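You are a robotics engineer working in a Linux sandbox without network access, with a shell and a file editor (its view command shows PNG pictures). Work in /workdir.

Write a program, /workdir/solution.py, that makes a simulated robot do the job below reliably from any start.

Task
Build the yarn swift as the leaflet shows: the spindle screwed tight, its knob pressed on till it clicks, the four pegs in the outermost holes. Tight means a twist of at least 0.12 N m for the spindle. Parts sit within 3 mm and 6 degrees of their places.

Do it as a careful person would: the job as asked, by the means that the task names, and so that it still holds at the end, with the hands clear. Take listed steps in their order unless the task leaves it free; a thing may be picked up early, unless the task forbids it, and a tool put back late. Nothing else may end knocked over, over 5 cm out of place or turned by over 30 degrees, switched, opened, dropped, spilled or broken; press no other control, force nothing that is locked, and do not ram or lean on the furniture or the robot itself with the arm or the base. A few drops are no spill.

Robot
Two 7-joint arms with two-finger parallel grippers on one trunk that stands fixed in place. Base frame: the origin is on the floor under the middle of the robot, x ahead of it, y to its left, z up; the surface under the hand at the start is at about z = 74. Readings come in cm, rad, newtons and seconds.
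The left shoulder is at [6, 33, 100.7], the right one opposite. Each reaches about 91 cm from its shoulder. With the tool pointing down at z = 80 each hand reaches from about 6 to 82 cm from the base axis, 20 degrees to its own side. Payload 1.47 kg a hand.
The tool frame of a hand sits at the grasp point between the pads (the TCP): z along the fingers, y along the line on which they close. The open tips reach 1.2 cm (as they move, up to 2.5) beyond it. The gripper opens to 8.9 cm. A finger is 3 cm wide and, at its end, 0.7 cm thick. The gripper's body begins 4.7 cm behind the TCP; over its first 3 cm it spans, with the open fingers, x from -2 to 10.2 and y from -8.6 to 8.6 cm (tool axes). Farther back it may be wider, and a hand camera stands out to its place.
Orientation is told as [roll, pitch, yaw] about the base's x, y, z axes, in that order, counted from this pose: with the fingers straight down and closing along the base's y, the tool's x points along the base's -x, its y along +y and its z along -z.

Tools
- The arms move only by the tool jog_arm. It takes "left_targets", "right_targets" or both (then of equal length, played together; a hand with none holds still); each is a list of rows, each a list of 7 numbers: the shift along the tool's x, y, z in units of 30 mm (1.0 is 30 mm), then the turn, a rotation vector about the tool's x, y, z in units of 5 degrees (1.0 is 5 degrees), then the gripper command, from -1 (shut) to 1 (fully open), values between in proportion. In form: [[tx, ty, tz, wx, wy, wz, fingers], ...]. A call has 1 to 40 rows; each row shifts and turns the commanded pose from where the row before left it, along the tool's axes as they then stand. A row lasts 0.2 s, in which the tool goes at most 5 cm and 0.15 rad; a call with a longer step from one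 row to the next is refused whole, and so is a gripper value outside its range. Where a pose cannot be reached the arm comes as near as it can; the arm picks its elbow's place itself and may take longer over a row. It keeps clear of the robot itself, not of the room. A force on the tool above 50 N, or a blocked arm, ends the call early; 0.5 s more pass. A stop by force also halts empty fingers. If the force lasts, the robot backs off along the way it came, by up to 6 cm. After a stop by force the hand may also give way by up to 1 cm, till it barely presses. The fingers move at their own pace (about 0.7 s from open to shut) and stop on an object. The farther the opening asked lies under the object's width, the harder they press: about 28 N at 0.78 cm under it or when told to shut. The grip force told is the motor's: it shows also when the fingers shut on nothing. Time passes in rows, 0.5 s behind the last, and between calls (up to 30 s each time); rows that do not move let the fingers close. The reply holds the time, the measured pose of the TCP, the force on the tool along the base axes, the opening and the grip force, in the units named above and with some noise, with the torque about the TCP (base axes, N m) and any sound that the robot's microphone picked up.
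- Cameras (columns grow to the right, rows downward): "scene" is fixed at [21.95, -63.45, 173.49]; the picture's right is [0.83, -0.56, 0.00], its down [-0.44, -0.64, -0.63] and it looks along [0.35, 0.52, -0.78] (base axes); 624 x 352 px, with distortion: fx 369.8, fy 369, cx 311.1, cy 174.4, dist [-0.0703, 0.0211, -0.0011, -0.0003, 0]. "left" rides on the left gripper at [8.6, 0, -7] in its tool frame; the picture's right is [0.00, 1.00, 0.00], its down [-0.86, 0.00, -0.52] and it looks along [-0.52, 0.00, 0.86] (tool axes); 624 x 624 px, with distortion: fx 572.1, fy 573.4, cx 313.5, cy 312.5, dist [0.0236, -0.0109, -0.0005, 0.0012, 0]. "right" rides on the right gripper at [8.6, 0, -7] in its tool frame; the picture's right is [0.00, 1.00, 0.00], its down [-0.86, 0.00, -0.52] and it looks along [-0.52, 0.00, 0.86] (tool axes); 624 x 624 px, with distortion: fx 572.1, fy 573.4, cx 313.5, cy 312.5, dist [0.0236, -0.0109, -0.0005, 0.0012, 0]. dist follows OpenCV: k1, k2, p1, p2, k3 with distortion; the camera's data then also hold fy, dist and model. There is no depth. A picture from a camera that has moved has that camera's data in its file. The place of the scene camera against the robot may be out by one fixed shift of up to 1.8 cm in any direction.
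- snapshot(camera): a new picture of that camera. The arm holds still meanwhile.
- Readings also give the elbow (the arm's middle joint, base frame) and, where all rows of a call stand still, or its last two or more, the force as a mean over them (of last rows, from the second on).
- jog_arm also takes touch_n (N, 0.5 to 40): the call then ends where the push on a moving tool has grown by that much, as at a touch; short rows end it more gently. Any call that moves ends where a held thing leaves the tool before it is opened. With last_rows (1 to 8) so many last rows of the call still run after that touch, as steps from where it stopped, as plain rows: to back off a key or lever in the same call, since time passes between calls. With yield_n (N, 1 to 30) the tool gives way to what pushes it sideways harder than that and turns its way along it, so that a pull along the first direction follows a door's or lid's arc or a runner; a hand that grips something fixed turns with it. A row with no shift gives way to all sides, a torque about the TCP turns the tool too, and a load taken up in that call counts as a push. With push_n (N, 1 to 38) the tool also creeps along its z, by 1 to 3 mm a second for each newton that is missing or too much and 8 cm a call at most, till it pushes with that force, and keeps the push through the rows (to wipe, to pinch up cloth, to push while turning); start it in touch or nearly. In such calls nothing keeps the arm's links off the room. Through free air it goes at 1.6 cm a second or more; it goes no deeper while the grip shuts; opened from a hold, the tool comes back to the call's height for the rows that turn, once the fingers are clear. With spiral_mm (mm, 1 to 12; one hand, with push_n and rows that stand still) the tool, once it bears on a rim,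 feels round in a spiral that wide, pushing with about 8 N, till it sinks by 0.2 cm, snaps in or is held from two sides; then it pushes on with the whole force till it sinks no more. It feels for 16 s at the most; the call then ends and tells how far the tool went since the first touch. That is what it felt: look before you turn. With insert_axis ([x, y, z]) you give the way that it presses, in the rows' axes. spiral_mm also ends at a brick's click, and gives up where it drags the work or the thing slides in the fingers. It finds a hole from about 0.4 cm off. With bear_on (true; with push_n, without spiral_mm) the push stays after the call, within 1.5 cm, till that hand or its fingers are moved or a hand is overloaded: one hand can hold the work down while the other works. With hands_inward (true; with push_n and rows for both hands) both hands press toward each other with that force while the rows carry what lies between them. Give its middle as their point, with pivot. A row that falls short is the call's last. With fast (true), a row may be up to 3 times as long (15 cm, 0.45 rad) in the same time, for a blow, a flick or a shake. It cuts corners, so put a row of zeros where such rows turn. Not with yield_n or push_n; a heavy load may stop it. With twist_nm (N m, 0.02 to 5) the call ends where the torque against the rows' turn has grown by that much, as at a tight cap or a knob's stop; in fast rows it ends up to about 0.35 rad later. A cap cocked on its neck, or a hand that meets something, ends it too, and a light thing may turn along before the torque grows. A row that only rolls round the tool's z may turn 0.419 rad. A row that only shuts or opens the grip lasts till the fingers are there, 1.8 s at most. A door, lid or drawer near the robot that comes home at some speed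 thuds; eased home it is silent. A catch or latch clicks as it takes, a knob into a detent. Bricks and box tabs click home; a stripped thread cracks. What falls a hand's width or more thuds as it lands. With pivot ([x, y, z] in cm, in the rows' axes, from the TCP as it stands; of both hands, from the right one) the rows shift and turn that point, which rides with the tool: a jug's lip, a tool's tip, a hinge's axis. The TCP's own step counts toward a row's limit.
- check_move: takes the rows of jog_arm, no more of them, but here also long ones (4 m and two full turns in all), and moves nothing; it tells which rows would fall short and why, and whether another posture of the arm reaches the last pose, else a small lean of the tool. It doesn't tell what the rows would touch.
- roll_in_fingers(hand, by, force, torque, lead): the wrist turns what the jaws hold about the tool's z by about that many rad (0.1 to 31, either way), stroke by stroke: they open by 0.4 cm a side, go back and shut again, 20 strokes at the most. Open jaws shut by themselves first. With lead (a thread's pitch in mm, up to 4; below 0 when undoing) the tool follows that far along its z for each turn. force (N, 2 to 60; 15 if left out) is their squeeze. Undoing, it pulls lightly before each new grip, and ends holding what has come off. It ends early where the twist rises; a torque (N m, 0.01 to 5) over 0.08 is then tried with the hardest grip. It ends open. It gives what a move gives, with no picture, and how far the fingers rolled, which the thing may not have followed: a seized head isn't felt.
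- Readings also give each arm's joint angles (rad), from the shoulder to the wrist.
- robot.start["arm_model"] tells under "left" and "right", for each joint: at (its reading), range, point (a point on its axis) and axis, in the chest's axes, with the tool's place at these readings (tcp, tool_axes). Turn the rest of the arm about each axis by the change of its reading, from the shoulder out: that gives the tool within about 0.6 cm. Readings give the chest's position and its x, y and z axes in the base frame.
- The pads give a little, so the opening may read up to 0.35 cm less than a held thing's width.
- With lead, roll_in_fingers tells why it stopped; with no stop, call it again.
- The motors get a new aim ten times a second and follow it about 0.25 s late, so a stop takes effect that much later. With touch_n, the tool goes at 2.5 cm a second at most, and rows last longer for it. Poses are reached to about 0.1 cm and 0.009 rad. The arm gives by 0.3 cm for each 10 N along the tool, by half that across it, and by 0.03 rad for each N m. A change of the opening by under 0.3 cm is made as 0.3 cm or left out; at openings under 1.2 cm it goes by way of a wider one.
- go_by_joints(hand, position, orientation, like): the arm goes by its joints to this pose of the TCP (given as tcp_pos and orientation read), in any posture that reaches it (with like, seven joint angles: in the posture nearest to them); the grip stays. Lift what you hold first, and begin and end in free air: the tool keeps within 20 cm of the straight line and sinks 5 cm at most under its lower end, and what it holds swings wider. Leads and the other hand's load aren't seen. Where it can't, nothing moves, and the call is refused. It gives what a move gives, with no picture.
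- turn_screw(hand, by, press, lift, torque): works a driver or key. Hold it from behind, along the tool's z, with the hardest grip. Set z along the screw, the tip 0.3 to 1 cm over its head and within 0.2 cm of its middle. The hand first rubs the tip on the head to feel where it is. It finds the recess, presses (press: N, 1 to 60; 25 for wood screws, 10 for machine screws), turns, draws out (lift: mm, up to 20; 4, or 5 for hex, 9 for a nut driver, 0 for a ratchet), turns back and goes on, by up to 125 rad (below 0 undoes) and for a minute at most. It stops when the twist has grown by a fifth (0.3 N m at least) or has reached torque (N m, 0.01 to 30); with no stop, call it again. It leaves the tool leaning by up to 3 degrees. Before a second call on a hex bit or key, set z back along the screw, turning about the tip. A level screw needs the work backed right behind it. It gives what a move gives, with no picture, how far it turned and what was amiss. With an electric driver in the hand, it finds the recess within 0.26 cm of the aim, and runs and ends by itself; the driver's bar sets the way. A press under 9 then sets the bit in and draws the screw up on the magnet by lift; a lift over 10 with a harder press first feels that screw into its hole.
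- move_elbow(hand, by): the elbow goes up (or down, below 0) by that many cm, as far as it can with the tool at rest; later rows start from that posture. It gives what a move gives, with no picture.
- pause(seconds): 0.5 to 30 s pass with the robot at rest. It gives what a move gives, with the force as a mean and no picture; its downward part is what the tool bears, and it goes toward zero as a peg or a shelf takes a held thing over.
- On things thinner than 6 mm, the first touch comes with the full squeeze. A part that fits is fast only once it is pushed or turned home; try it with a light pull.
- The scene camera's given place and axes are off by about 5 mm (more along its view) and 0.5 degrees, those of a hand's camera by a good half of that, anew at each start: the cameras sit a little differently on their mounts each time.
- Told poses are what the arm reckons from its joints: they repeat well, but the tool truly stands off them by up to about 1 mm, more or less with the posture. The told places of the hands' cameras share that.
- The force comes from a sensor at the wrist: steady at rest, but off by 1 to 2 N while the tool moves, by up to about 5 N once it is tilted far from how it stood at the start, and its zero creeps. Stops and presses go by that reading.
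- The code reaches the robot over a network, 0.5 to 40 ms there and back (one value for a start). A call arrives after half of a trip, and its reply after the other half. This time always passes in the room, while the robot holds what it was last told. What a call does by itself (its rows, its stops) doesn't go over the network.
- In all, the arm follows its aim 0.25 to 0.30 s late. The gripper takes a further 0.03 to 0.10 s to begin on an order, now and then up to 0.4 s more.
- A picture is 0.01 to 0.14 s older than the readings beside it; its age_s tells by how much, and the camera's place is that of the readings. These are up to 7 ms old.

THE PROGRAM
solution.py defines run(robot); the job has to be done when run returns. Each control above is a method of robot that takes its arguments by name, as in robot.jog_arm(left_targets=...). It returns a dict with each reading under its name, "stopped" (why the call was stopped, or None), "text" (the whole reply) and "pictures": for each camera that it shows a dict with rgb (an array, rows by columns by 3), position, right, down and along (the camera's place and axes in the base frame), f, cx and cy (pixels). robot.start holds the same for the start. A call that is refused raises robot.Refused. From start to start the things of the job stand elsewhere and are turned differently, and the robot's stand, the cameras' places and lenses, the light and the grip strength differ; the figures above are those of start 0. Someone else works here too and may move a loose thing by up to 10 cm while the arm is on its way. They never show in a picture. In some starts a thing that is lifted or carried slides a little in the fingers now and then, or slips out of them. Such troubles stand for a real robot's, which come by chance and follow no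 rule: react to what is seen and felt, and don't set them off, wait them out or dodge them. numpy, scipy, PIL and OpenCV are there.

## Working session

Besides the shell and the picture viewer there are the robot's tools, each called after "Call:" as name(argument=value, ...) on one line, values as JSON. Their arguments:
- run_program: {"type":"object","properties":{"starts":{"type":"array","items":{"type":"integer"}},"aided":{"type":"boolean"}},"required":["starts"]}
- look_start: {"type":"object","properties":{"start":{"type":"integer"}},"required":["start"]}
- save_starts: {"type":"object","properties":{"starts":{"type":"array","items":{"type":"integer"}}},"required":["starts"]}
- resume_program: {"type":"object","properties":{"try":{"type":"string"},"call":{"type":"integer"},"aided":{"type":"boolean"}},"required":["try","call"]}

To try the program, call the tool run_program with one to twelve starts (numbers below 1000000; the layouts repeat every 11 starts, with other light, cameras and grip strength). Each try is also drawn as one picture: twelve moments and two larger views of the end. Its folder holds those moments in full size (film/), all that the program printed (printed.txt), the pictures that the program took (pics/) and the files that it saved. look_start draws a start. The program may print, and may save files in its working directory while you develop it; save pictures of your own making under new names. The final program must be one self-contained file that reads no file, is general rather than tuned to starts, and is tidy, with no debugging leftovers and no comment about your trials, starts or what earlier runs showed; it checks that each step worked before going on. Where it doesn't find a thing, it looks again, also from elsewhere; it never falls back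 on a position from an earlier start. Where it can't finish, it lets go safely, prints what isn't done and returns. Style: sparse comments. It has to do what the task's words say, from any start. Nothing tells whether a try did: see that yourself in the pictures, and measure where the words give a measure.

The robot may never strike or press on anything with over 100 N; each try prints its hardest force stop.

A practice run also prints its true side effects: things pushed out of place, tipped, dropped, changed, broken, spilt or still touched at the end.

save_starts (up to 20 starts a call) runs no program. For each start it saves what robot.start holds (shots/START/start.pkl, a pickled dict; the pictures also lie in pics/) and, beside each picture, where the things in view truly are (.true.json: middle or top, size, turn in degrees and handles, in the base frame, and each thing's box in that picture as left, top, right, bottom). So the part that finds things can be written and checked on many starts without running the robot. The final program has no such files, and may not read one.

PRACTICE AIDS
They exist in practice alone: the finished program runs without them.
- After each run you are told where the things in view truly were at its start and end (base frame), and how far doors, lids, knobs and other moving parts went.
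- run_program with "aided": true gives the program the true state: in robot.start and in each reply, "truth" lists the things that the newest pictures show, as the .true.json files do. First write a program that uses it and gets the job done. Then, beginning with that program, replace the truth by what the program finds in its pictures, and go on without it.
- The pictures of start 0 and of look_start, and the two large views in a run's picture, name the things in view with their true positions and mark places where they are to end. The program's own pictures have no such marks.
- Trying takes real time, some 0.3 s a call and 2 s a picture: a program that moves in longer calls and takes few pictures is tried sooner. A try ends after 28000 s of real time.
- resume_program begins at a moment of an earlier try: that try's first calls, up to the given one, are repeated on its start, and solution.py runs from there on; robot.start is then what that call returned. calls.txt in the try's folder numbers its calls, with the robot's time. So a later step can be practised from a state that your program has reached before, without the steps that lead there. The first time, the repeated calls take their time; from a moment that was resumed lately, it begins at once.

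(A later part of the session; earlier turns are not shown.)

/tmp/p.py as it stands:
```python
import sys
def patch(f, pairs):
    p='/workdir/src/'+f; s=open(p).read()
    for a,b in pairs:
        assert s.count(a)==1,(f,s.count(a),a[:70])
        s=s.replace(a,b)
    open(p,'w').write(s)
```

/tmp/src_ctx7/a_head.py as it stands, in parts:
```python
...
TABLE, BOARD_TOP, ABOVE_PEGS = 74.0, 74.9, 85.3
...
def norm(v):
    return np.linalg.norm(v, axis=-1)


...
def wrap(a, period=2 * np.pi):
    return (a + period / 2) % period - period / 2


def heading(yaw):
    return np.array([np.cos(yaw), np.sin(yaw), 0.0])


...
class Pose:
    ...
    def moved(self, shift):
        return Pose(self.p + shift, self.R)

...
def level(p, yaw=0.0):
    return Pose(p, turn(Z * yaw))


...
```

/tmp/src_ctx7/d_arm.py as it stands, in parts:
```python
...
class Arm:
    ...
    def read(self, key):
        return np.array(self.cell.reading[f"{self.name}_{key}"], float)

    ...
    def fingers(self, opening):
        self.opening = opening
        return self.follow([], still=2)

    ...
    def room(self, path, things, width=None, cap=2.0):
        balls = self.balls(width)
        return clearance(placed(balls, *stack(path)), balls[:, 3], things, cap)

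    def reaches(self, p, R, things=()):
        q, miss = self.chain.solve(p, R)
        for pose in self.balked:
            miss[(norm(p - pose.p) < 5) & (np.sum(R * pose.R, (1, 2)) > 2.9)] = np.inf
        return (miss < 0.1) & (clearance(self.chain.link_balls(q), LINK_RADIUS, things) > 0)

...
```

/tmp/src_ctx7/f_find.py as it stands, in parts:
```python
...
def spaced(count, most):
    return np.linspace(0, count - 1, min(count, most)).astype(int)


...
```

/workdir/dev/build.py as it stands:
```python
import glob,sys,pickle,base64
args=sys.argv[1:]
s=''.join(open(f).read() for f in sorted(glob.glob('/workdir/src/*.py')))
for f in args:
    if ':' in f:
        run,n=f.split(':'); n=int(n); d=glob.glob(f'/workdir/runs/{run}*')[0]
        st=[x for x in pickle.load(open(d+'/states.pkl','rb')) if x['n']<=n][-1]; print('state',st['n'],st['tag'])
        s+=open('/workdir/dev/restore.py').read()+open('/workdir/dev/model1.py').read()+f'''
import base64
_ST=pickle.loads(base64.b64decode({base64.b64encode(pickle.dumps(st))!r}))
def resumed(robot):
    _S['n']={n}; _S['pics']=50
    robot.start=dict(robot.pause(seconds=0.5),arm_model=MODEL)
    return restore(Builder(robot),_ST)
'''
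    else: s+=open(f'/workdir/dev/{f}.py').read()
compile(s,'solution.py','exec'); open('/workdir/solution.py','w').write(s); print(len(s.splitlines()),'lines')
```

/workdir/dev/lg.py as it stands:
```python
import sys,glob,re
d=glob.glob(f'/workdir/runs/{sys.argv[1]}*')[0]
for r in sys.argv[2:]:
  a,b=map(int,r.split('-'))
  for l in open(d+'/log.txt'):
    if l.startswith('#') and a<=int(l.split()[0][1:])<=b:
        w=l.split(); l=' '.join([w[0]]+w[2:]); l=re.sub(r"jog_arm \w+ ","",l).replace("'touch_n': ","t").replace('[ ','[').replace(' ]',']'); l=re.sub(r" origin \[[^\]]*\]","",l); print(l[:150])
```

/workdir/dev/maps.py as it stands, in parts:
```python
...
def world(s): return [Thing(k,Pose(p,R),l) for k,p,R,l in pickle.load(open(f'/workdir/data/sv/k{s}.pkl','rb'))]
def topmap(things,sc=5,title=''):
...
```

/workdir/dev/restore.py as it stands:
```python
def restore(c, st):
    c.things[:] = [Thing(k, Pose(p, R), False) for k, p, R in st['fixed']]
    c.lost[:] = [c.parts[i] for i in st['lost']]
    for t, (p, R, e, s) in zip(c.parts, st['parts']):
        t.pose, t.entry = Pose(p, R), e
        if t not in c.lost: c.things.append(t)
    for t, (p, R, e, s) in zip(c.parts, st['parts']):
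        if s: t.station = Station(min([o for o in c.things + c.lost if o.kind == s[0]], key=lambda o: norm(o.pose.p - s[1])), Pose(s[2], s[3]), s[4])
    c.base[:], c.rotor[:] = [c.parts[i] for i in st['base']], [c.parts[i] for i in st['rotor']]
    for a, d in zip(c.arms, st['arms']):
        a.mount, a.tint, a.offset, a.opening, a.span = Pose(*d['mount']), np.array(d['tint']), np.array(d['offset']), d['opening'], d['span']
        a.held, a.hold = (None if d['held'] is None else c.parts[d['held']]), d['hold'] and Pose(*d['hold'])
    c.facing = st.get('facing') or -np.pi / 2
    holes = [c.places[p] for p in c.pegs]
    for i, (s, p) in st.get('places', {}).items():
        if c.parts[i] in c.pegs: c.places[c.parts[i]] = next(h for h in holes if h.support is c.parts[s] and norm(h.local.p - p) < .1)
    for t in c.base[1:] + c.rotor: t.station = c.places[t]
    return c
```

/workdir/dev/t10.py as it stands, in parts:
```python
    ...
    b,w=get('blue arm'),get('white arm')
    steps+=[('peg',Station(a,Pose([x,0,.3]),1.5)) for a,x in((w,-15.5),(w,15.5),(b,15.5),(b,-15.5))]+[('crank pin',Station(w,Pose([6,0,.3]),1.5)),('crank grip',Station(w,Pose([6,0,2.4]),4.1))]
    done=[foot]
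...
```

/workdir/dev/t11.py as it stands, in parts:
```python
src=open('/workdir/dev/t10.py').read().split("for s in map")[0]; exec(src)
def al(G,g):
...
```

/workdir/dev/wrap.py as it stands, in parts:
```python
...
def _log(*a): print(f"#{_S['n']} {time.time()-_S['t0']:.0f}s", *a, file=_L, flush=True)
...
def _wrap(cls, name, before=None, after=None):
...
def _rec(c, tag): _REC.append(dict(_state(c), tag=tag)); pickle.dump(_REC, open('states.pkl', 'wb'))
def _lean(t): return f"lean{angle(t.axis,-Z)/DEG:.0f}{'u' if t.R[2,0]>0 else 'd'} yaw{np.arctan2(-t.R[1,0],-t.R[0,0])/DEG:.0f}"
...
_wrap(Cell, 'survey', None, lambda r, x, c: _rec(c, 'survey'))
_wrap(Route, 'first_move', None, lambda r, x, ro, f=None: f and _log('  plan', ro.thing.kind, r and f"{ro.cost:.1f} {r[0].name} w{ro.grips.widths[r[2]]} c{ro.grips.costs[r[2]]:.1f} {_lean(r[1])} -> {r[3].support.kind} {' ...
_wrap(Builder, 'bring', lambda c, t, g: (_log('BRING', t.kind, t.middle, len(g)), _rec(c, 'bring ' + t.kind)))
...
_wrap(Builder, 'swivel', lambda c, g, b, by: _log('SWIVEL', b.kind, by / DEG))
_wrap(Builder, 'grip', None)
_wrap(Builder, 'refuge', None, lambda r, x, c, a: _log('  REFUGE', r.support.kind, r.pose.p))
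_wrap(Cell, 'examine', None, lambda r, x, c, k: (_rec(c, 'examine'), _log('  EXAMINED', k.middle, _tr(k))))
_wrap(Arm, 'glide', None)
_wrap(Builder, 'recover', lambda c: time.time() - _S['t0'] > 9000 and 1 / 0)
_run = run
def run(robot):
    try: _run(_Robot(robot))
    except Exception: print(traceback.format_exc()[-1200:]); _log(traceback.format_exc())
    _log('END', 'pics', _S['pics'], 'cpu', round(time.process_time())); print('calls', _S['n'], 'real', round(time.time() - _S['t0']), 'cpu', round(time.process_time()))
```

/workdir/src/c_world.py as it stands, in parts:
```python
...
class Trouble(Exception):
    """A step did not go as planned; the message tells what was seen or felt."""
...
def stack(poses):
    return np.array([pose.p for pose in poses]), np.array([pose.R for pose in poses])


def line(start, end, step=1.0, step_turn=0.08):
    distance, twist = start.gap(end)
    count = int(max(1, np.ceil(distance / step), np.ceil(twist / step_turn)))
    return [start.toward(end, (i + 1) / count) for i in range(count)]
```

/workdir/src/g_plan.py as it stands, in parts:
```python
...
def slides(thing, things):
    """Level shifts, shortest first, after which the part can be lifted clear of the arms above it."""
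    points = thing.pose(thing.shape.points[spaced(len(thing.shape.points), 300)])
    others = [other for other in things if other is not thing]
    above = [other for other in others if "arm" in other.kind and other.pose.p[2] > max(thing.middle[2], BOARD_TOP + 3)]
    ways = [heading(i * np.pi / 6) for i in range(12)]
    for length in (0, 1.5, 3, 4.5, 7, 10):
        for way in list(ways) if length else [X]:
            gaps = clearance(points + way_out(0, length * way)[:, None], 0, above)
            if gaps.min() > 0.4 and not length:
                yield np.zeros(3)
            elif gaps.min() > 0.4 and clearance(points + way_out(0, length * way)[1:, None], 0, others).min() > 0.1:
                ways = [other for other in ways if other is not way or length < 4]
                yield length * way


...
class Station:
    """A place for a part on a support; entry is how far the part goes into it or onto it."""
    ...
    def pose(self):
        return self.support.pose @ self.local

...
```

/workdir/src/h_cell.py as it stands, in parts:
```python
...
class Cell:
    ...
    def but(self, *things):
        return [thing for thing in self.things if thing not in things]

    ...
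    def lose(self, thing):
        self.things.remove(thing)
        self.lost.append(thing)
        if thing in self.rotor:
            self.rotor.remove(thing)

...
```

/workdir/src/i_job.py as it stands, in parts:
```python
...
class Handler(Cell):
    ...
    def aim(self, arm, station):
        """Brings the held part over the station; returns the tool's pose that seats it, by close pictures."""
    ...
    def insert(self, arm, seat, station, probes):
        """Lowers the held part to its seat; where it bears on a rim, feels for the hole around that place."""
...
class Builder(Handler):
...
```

```bash
cd /workdir && python3 - <<'E'
s=open('dev/wrap.py').read()
s=s.replace("_wrap(Builder, 'grip', None)","_wrap(Builder, 'grip', None)\n_wrap(Builder, 'unblock', lambda c, ro: _log('UNBLOCK', ro.thing.kind, ro.thing.middle))\n_wrap(Builder, 'nudge', lambda c, t: (_log('NUDGE', t.kind, t.middle), _rec(c, 'nudge')), lambda r, x, c, t: _log('  nudged', r, [(_lean(a), a.p, b) for a, b in c.nudged[-1:]]))")
s=s.replace("{'goal' if r[3] in ro.goals else 'via'}\"))","{'goal' if r[3] in ro.goals else 'via'}\" + (f' slide {ro.slide}' if r and norm(ro.slide) else '')))") if False else s
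s=s.replace("""_log('  plan', ro.thing.kind, r and f"{ro.cost:.1f} {r[0].name} w{ro.grips.widths[r[2]]} c{ro.grips.costs[r[2]]:.1f} {_lean(r[1])} -> {r[3].support.kind} {'goal' if r[3] in ro.goals else 'via'}"))""","""_log('  plan', ro.thing.kind, r and f"{ro.cost:.1f} {r[0].name} w{ro.grips.widths[r[2]]} c{ro.grips.costs[r[2]]:.1f} {_lean(r[1])} -> {r[3].support.kind} {'goal' if r[3] in ro.goals else 'via'}" + (f' slide {ro.slide}' if norm(ro.slide) else '')))""")
open('dev/wrap.py','w').write(s)
s=open('dev/t10.py').read()
s=s.replace("Station(a,Pose([x,0,.3]),1.5))","Station(a,Pose([x,0,.3]),1.5,rocks=True))").replace("Station(w,Pose([6,0,.3]),1.5))","Station(w,Pose([6,0,.3]),1.5,rocks=True))").replace("Station(w,Pose([6,0,2.4]),4.1))","Station(w,Pose([6,0,2.4]),4.1,rocks=True))")
open('dev/t10.py','w').write(s)
s=open('dev/restore.py').read()
s=s.replace("Pose(s[2], s[3]), s[4])","Pose(s[2], s[3]), s[4])")
E
grep -n "slide" dev/wrap.py | cut -c1-100; python3 dev/build.py wrap
export OMP_NUM_THREADS=1; (python3 dev/t10.py 0 1 2 3 4 5 > /tmp/t10a.txt 2>&1 &) ; timeout 570 python3 dev/t10.py 6 7 8 9 10 > /tmp/t10b.txt 2>&1; sleep 3; cat /tmp/t10a.txt /tmp/t10b.txt
```

```text
67:_wrap(Route, 'first_move', None, lambda r, x, ro, f=None: f and _log('  plan', ro.thing.kind, r a
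2309 lines
cross foot 160; blue arm 168; washer 55; hub disc 55; spindle 186; knob 69; peg 226; crank pin 210; crank grip 78; white arm 168; 
Traceback (most recent call last):
  File "/workdir/dev/t10.py", line 23, in <module>
    W=world(s); get=lambda k:next(t for t in W if t.kind==k); foot=get('foot')
  File "<string>", line 3, in world
FileNotFoundError: [Errno 2] No such file or directory: '/workdir/data/sv/k0.pkl'
cross foot 160; blue arm 168; washer 55; hub disc 55; spindle 186; knob 69; peg 226; crank pin 210; crank grip 78; white arm 168; 
Traceback (most recent call last):
  File "/workdir/dev/t10.py", line 23, in <module>
    W=world(s); get=lambda k:next(t for t in W if t.kind==k); foot=get('foot')
  File "<string>", line 3, in world
FileNotFoundError: [Errno 2] No such file or directory: '/workdir/data/sv/k6.pkl'
```

```bash
cd /workdir && ls data/sv; head -12 dev/maps.py
```

```text
11.pkl
12.pkl
13.pkl
14.pkl
15.pkl
16.pkl
17.pkl
18.pkl
19.pkl
20.pkl
21.pkl
k11.pkl
k12.pkl
k13.pkl
k14.pkl
k15.pkl
k16.pkl
k17.pkl
k18.pkl
k19.pkl
k20.pkl
k21.pkl
exec(open('/workdir/dev/lib.py').read())
COL={'wood':(120,170,220),'dark':(40,60,100),'blue':(220,140,40),'white':(250,250,250),'yellow':(0,220,240),'green':(40,160,40),'pink':(200,120,240),'red':(30,30,220),'grey':(110,110,110),'steel':(160,160,160)}
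def world(s): return [Thing(k,Pose(p,R),l) for k,p,R,l in pickle.load(open(f'/workdir/data/sv/k{s}.pkl','rb'))]
def topmap(things,sc=5,title=''):
    im=np.full((75*sc,136*sc,3),(60,90,110),np.uint8)
    def uv(p): return np.round(np.c_[(68-p[:,1])*sc,(103-p[:,0])*sc]).astype(np.int32)
    for t in sorted(things,key=lambda t:(t.kind!='board',t.pose(t.shape.points)[:,2].max())):
        for paint in np.unique(t.shape.paint):
            h=cv2.convexHull(uv(t.pose(t.shape.points[t.shape.paint==paint])))
            cv2.fillConvexPoly(im,h,COL[PAINTS[paint]]); cv2.polylines(im,[h],True,(0,0,0),1)
    cv2.putText(im,title,(5,20),0,.6,(255,255,255),2)
    return im
```

```bash
cd /workdir && export OMP_NUM_THREADS=1; (python3 dev/t10.py 11 12 13 14 15 16 > /tmp/t10a.txt 2>&1 &) ; timeout 570 python3 dev/t10.py 17 18 19 20 21 > /tmp/t10b.txt 2>&1; sleep 15; cat /tmp/t10a.txt /tmp/t10b.txt
```

```text
cross foot 160; blue arm 168; washer 55; hub disc 55; spindle 186; knob 69; peg 226; crank pin 210; crank grip 78; white arm 168; 
--- layout 0 y0 -3
spindle    t104  [8.2 l w3.0 c0.6 lean6u>lean7u board t103] [4.1 r w1.4 c1.5 lean53u>lean50d] 5s
knob       t146  [9.0 r w2.7 c0.5 lean11d>lean55u blue arm t80] [4.6 l w2.7 c0.5 lean20d>lean35u board t25] [0.2 r w2.7 c0.0 lean0d>lean0d] 6s
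--- layout 1 y0 -3
spindle    t104  [9.2 l w3.0 c0.9 lean16d>lean7d board t103] [4.3 l w1.4 c1.5 lean63u>lean40d] 5s
peg        t 89  [5.3 r w1.3 c0.8 lean29d>lean60u long rack t0] [0.2 r w2.0 c0.0 lean15u>lean15u] 9s
--- layout 2 y0 -3
spindle    t104  [9.2 l w1.4 c0.8 lean6u>lean7u board t103] [3.8 r w1.4 c1.5 lean53u>lean50d] 5s
white arm  t  3  NO PLAN 0s
peg        t 92  [9.6 r w1.3 c0.8 lean38u>lean38u board t92] [3.1 l w1.3 c0.8 lean62u>lean30d] 8s
--- layout 3 y0 7
   park spindle gap -1.0 [1.79 1.79]  [3.0 l w3.0 c0.9 lean20u>lean13u] 3s
spindle    t103  [3.9 l w1.4 c1.5 lean53u>lean50d] 1s
knob       t124  [7.7 r w2.7 c0.0 lean19d>lean25u blue arm t80] [4.6 l w2.7 c0.5 lean20d>lean35u board t25] [0.0 l w2.7 c0.0 lean0d>lean0u] 5s
peg        t  1  [4.7 l w2.0 c0.0 lean46u>lean45u short rack t0] [0.2 l w2.0 c0.0 lean15u>lean15u] 7s
peg        t 92  [2.8 r w1.3 c0.8 lean62u>lean30d] 1s
--- layout 4 y0 2
   park spindle gap -1.8 [1.6 1.6]  [3.1 l w3.0 c0.9 lean28u>lean28u] 4s
spindle    t103  [4.8 l w1.4 c1.5 lean53u>lean50d] 1s
cross foot 160; blue arm 168; washer 55; hub disc 55; spindle 186; knob 69; peg 226; crank pin 210; crank grip 78; white arm 168; 
--- layout 6 y0 -3
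   park peg gap -1.8 [0.34 0.34]  [0.5 r w2.0 c0.0 lean15u>lean15u] 5s
spindle    t103  [3.2 r w1.4 c0.8 lean53u>lean50d] 1s
peg        t 87  [5.9 r w1.3 c1.5 lean27d>lean60u long rack t0] [0.2 r w2.0 c0.0 lean15u>lean15u] 9s
--- layout 7 y0 12
spindle    t104  [4.2 l w1.4 c1.5 lean54u>lean50d] 1s
--- layout 8 y0 12
spindle    t104  [8.4 l w1.4 c0.8 lean6u>lean7u board t103] [3.8 r w1.4 c1.5 lean53u>lean50d] 4s
knob       t  0  [2.0 r w2.7 c0.5 lean15u>lean15u] 0s
peg        t 74  [4.4 l w1.3 c0.3 lean24u>lean50d short rack t0] [0.2 l w2.0 c0.0 lean15u>lean15u] 8s
--- layout 9 y0 -3
spindle    t104  [3.7 l w1.4 c1.5 lean54u>lean50d] 1s
   park peg gap -0.4 [0.34 0.34]  [0.6 l w2.0 c0.0 lean15u>lean15u] 5s
hub disc   t 29  [3.8 r w3.4 c1.4 lean37u>lean60u] 0s
--- layout 10 y0 7
spindle    t104  [6.9 l w3.0 c2.1 lean29d>lean75u] 5s
washer     t  0  [2.1 r w4.1 c0.8 lean20u>lean20u] 0s
   park peg gap 0.1 [0.08 0.08]  [0.2 r w2.0 c0.0 lean15u>lean15u] 5s
knob       t  0  [4.1 r w2.7 c0.5 lean15d>lean15d] 0s
```

```bash
cd /workdir && sleep 20; cat /tmp/t10a.txt | tail -12; cat > /tmp/l2.py <<'E'
exec(open('/workdir/dev/maps.py').read().split("if __name__")[0]); exec(open('/workdir/dev/model1.py').read())
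W=world(13); get=lambda k:next(t for t in W if t.kind==k); foot=get('foot')
if np.sin(foot.pose.yaw)>0: foot.pose=foot.pose@level([0,0,0],np.pi)
a=topmap(W)
get('blue arm').pose=foot.pose@level([0,0,4.5],np.pi/4)
w=get('white arm'); print(w.pose.p,w.pose.R, w.middle, get('blue arm').pose.p)
print(list(slides(w,W)))
cv2.imwrite('/tmp/l2.png',np.vstack([a,topmap(W)]))
E
OMP_NUM_THREADS=1 python3 /tmp/l2.py
```

```text
   park spindle gap -1.0 [1.79 1.79]  [3.0 l w3.0 c0.9 lean20u>lean13u] 3s
spindle    t103  [3.9 l w1.4 c1.5 lean53u>lean50d] 1s
knob       t124  [7.7 r w2.7 c0.0 lean19d>lean25u blue arm t80] [4.6 l w2.7 c0.5 lean20d>lean35u board t25] [0.0 l w2.7 c0.0 lean0d>lean0u] 5s
peg        t  1  [4.7 l w2.0 c0.0 lean46u>lean45u short rack t0] [0.2 l w2.0 c0.0 lean15u>lean15u] 7s
peg        t 92  [2.8 r w1.3 c0.8 lean62u>lean30d] 1s
--- layout 4 y0 2
   park spindle gap -1.8 [1.6 1.6]  [3.1 l w3.0 c0.9 lean28u>lean28u] 4s
spindle    t103  [4.8 l w1.4 c1.5 lean53u>lean50d] 1s
--- layout 5 y0 12
   park washer gap 0.2 [0.75 1.16]  [0.8 l w4.1 c0.0 lean0u>lean0u] 4s
spindle    t103  [8.3 l w3.0 c0.6 lean7u>lean7u board t103] [3.8 l w1.4 c1.5 lean53u>lean50d] 5s
peg        t 92  [7.3 r w1.3 c1.5 lean22d>lean75u long rack t0] [0.5 r w2.0 c0.0 lean15u>lean15u] 9s
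[ 56.4  -43.8   74.75] [[ 0.08 -1.   -0.  ]
 [ 1.    0.08 -0.05]
 [ 0.05  0.    1.  ]] [ 56.4  -43.85  75.65] [65.01 -2.94 79.39]
[]
```

View /tmp/l2.png

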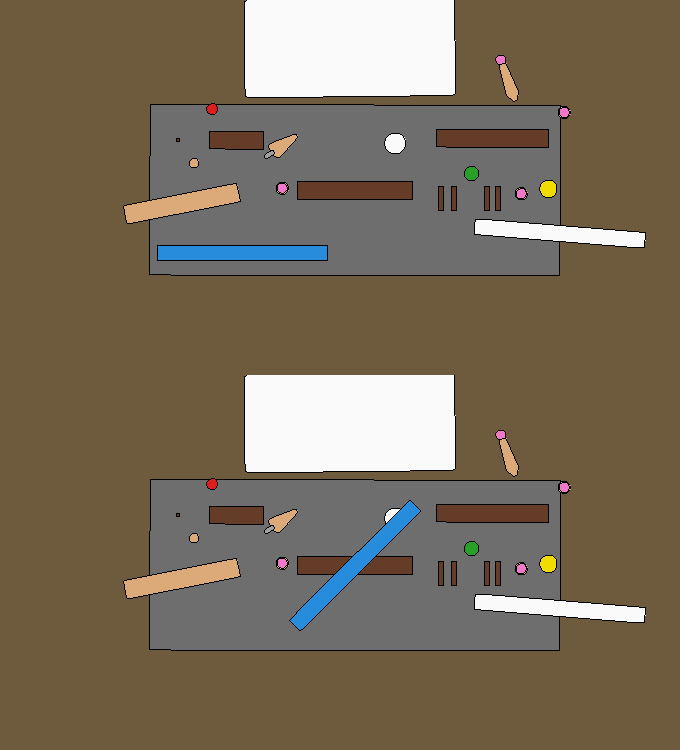

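```bash
cd /workdir && python3 - <<'E'
import sys; sys.path.insert(0,'/tmp')
from p import patch
patch('g_plan.py',[("""    points = thing.pose(thing.shape.points[spaced(len(thing.shape.points), 300)])
""","""    points = np.maximum(thing.pose(thing.shape.points[spaced(len(thing.shape.points), 300)]), [-np.inf, -np.inf, TABLE + 0.1])
""")])
E
export OMP_NUM_THREADS=1; python3 /tmp/l2.py | tail -1; python3 dev/t10.py 13; cat dev/x1.py dev/x2.py | head -70; python3 dev/lg.py 028_start27 415-450 | grep -v "^#.*    jog" | cut -c1-170 | head -40
```

```text
[array([0., 0., 0.]), array([1.5, 0. , 0. ]), array([1.3 , 0.75, 0.  ]), array([0.75, 1.3 , 0.  ]), array([0. , 1.5, 0. ]), array([-0.75,  1.3 ,  0.  ]), array([-1.3 ,  0.75,  0.  ]), array([-1.5,  0. ,  0. ]), array([-1.3 , -0.75,  0.  ]), array([-0.75, -1.3 ,  0.  ]), array([-0. , -1.5,  0. ]), array([ 0.75, -1.3 ,  0.  ]), array([ 1.3 , -0.75,  0.  ]), array([3., 0., 0.]), array([2.6, 1.5, 0. ]), array([1.5, 2.6, 0. ]), array([0., 3., 0.]), array([-1.5,  2.6,  0. ]), array([-2.6,  1.5,  0. ]), array([-3.,  0.,  0.]), array([-2.6, -1.5,  0. ]), array([-1.5, -2.6,  0. ]), array([-0., -3.,  0.]), array([ 1.5, -2.6,  0. ]), array([ 2.6, -1.5,  0. ]), array([4.5, 0. , 0. ]), array([3.9 , 2.25, 0.  ]), array([2.25, 3.9 , 0.  ]), array([0. , 4.5, 0. ]), array([-2.25,  3.9 ,  0.  ]), array([-3.9 ,  2.25,  0.  ]), array([-4.5,  0. ,  0. ]), array([-3.9 , -2.25,  0.  ]), array([-2.25, -3.9 ,  0.  ]), array([-0. , -4.5,  0. ]), array([ 2.25, -3.9 ,  0.  ]), array([ 3.9 , -2.25,  0.  ])]
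cross foot 160; blue arm 168; washer 55; hub disc 55; spindle 186; knob 69; peg 226; crank pin 210; crank grip 78; white arm 168; 
--- layout 2 y0 -3
spindle    t104  [9.2 l w1.4 c0.8 lean6u>lean7u board t103] [3.8 r w1.4 c1.5 lean53u>lean50d] 5s
peg        t 92  [9.6 r w1.3 c0.8 lean38u>lean38u board t92] [3.1 l w1.3 c0.8 lean62u>lean30d] 9s
def _show(arm, tag):
    r = arm.cell.robot.snapshot(camera='scene')
    print(tag, arm.pose.p, arm.read('contact_force'), arm.read('torque'), [(t['name'][-6:], *t['centre'], t['tilt']) for t in r['truth'] if t['name'] in ('skein peg', 'crank pin', 'crank grip', 'white swift arm')], repr(arm.cell.heard))
def _run(robot):
    c = resumed(robot); arm = c.arms[0]; _S['verbose'] = 1
    st = c.places[arm.held]; seat = c.stance(arm, st, liking([(arm, arm.pose.moved(-5.1 * Z), -3)]))[1]
    print(seat.p - arm.offset)
    arm.settle(seat.moved(4.45 * Z)); _show(arm, 'top')
    for h in (3.0, 1.0, 0.4, 0.15, -0.15):
        arm.follow(line(arm.pose, seat.moved(h * Z), 0.25), still=2); _show(arm, h)
    arm.held = None; arm.fingers(3.0); _show(arm, 'open')
    arm.run(line(arm.pose, arm.pose.back(HOVER), 1.0)); _show(arm, 'back')


def _run(robot):
    c = resumed(robot)
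    arm = c.arms[1]
    def show(tag):
        t = c.reading['text']; _log('=', tag, 'p', arm.pose.p, 'q', arm.read('joint angles'), 'elbow', arm.read('elbow'), '|', [l[:200] for l in t.split('\n') if not l.startswith(('left', 'right_', 'chest', 'clock'))])
    show('start')
    _S['verbose'] = True
    old = Arm.follow
    def follow(s, path, still=0, **o):
        try: return old(s, path, still, **o)
        except Trouble:
            show('short'); q = s.read('joint angles')
            k = int(np.argmin([s.pose.gap(p) @ np.array([1, 10]) for p in path])); _log('= nearest', k, 'of', len(path), s.pose.gap(path[k]), 'aim', path[-1].p, 'model', s.chain.solve(*stack([path[k], path[-1]]))[0])
            _log('=', robot.check_move(right_targets=s.rows(path[k + 1:]))['text'][-400:])
            raise ValueError
    Arm.follow = follow
    sp = c.spindle
    if sp in c.lost: c.lost.remove(sp); c.things.append(sp)
    R = turn(Z * 2.3161) @ turn(Y * 103 * DEG); sp.pose = Pose(np.array([41.83, -2.47, 75.3]) - R @ sp.shape.middle, R); sp.station = None; sp.entry = 0
    c.tighten()
#415 4 {t3} p [74.14 0.24 84.49] F [-0.5 0.9 1.2] T [0.11, -0.18, -0.11] w 1.28
#421 11 {t3} p [74.3 0. 84.63] F [-0.9 0.8 -0.8] T [0.09, -0.13, -0.08] w 1.28
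#422 5 {t3} p [74.29 0.03 84.46] F [-0.6 0.8 1.5] T [0.1, -0.17, -0.1] w 1.28
#423 NOT IN off [0.07 -0.14 1.72]
#424 29 {} row 28 : the held thing left the tool p [69.42 -11.8 90.82] F [-0.6 0.7 -0.9] T [0.07, -0.11, -0.07] w 0.0
#424 LOSE peg [71.42 -10.42 91.35]
#424 TROUBLE in glide : the peg left the fingers
#427 truth skein peg [81.9, -2.0, 75.9] tilt 94
#432 FOUND peg [81.93 -1.88 75.91] tilt 94 q0.83
#432 plan peg None
#432 LOSE peg [81.93 -1.88 75.91]
#432 TROUBLE in take : no way was found to handle the peg
#440 FOUND peg [81.95 -1.94 75.91] tilt 94 q0.82
#440 plan peg None
#440 LOSE peg [81.95 -1.94 75.91]
#440 TROUBLE in take : no way was found to handle the peg
#448 FOUND peg [81.95 -1.91 75.91] tilt 94 q0.83
#448 plan peg None
#448 LOSE peg [81.95 -1.91 75.91]
#448 TROUBLE in take : no way was found to handle the peg
```

```bash
cd /workdir && cat > dev/x4.py <<'E'


# practice only: lets two parts go in mid air near the swift, to try the recovery
_rng = np.random.default_rng(int(time.time() * 1e3) % 2 ** 31)
_due = {'peg': int(_rng.integers(0, 4)), str(_rng.choice(['crank pin', 'crank pin', 'crank grip', 'hub disc', 'knob'])): 0}
_leave = Builder.leave
def _sab(c, arm, station):
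    k = arm.held.kind
    if k in _due and station.support in c.base + c.rotor and station.entry:
        _due[k] -= 1
        if _due[k] < 0:
            del _due[k]
            seat = c.aim(arm, station)
            for _ in range(30):
                goal = arm.pose.moved(_rng.uniform(2.5, 7) * heading(_rng.uniform(0, 6.3)) + _rng.uniform(0, 2) * Z)
                if arm.room(line(arm.pose, goal), c.but(arm.held)).min() > 0.3 and arm.reaches(*stack([goal]))[0]: break
            arm.run(line(arm.pose, goal), still=2)
            t, arm.held = arm.held, None; _log('DROP', k, t.middle)
            arm.fingers(arm.span + 1.5); c.lose(t)
            raise Trouble('dropped on purpose')
    return _leave(c, arm, station)
Builder.leave = _sab
E
sed -i 's/> 9000 and/> 5400 and/' dev/wrap.py; python3 dev/build.py wrap x4; cat dev/sum.py
```

```text
2331 lines
import sys,glob,re
for a in sys.argv[1:]:
  for d in sorted(glob.glob(f'/workdir/runs/{a}*')):
    print('==',d.split('/')[-1]); steps=[""]; probes=0; out=[]; last=''
    for l in open(d+'/log.txt'):
        w=l.split(); l=l.rstrip()
        if len(w)<3 or not l.startswith('#'): out.append(l[:150]); continue
        if w[2]=='BRING': kind=l.split('BRING ')[1].split(' [')[0]; steps.append(f"{kind.replace(' ','_')}{w[0]}")
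        elif w[2]=='plan' and l.endswith('via') and not steps[-1].endswith('v'): steps[-1]+='v'
        elif w[2]=='insert': probes=0
        elif w[2]=='jog_arm' and "'touch_n': 3}" in l: probes+=1
        elif w[2]=='jog_arm' and "'push_n': 4" in l: steps[-1]+='s'
        elif w[2]=='jog_arm' and "'push_n': 7" in l: steps[-1]+='t' if 'torque' not in l else 'T'
        elif w[2]=='inserted': steps[-1]+=f'/{probes}' if probes>1 else ''
        elif w[2]=='hold':
            m=re.findall(r'\[([^\]]*)\]',l); 
            if max(abs(float(x)) for x in m[0].split())>.15 or max(abs(float(x)) for x in m[2].split())>3: out.append(l[:150])
        elif w[2] in('TROUBLE','LOSE','NOT','REFUGE','EXAMINED','SWIVEL','trued','END','Traceback') or w[2]=='FOUND' and int(w[0][1:])>39 or w[2]=='TEXT' and 'snap' not in l:
            k=' '.join(w[2:])
            if w[2]=='TEXT': k='TEXT '+l[l.find('heard') if 'heard' in l else l.find('short')-60:][:110]
            if k!=last: out.append(w[0]+' '+(w[1]+' ' if w[2]=='END' else '')+k[:130])
            last=k
        elif w[2]=='TEXT': steps[-1]+='!'
    print(' '.join(steps)); print('\n'.join(out[:45]))
```

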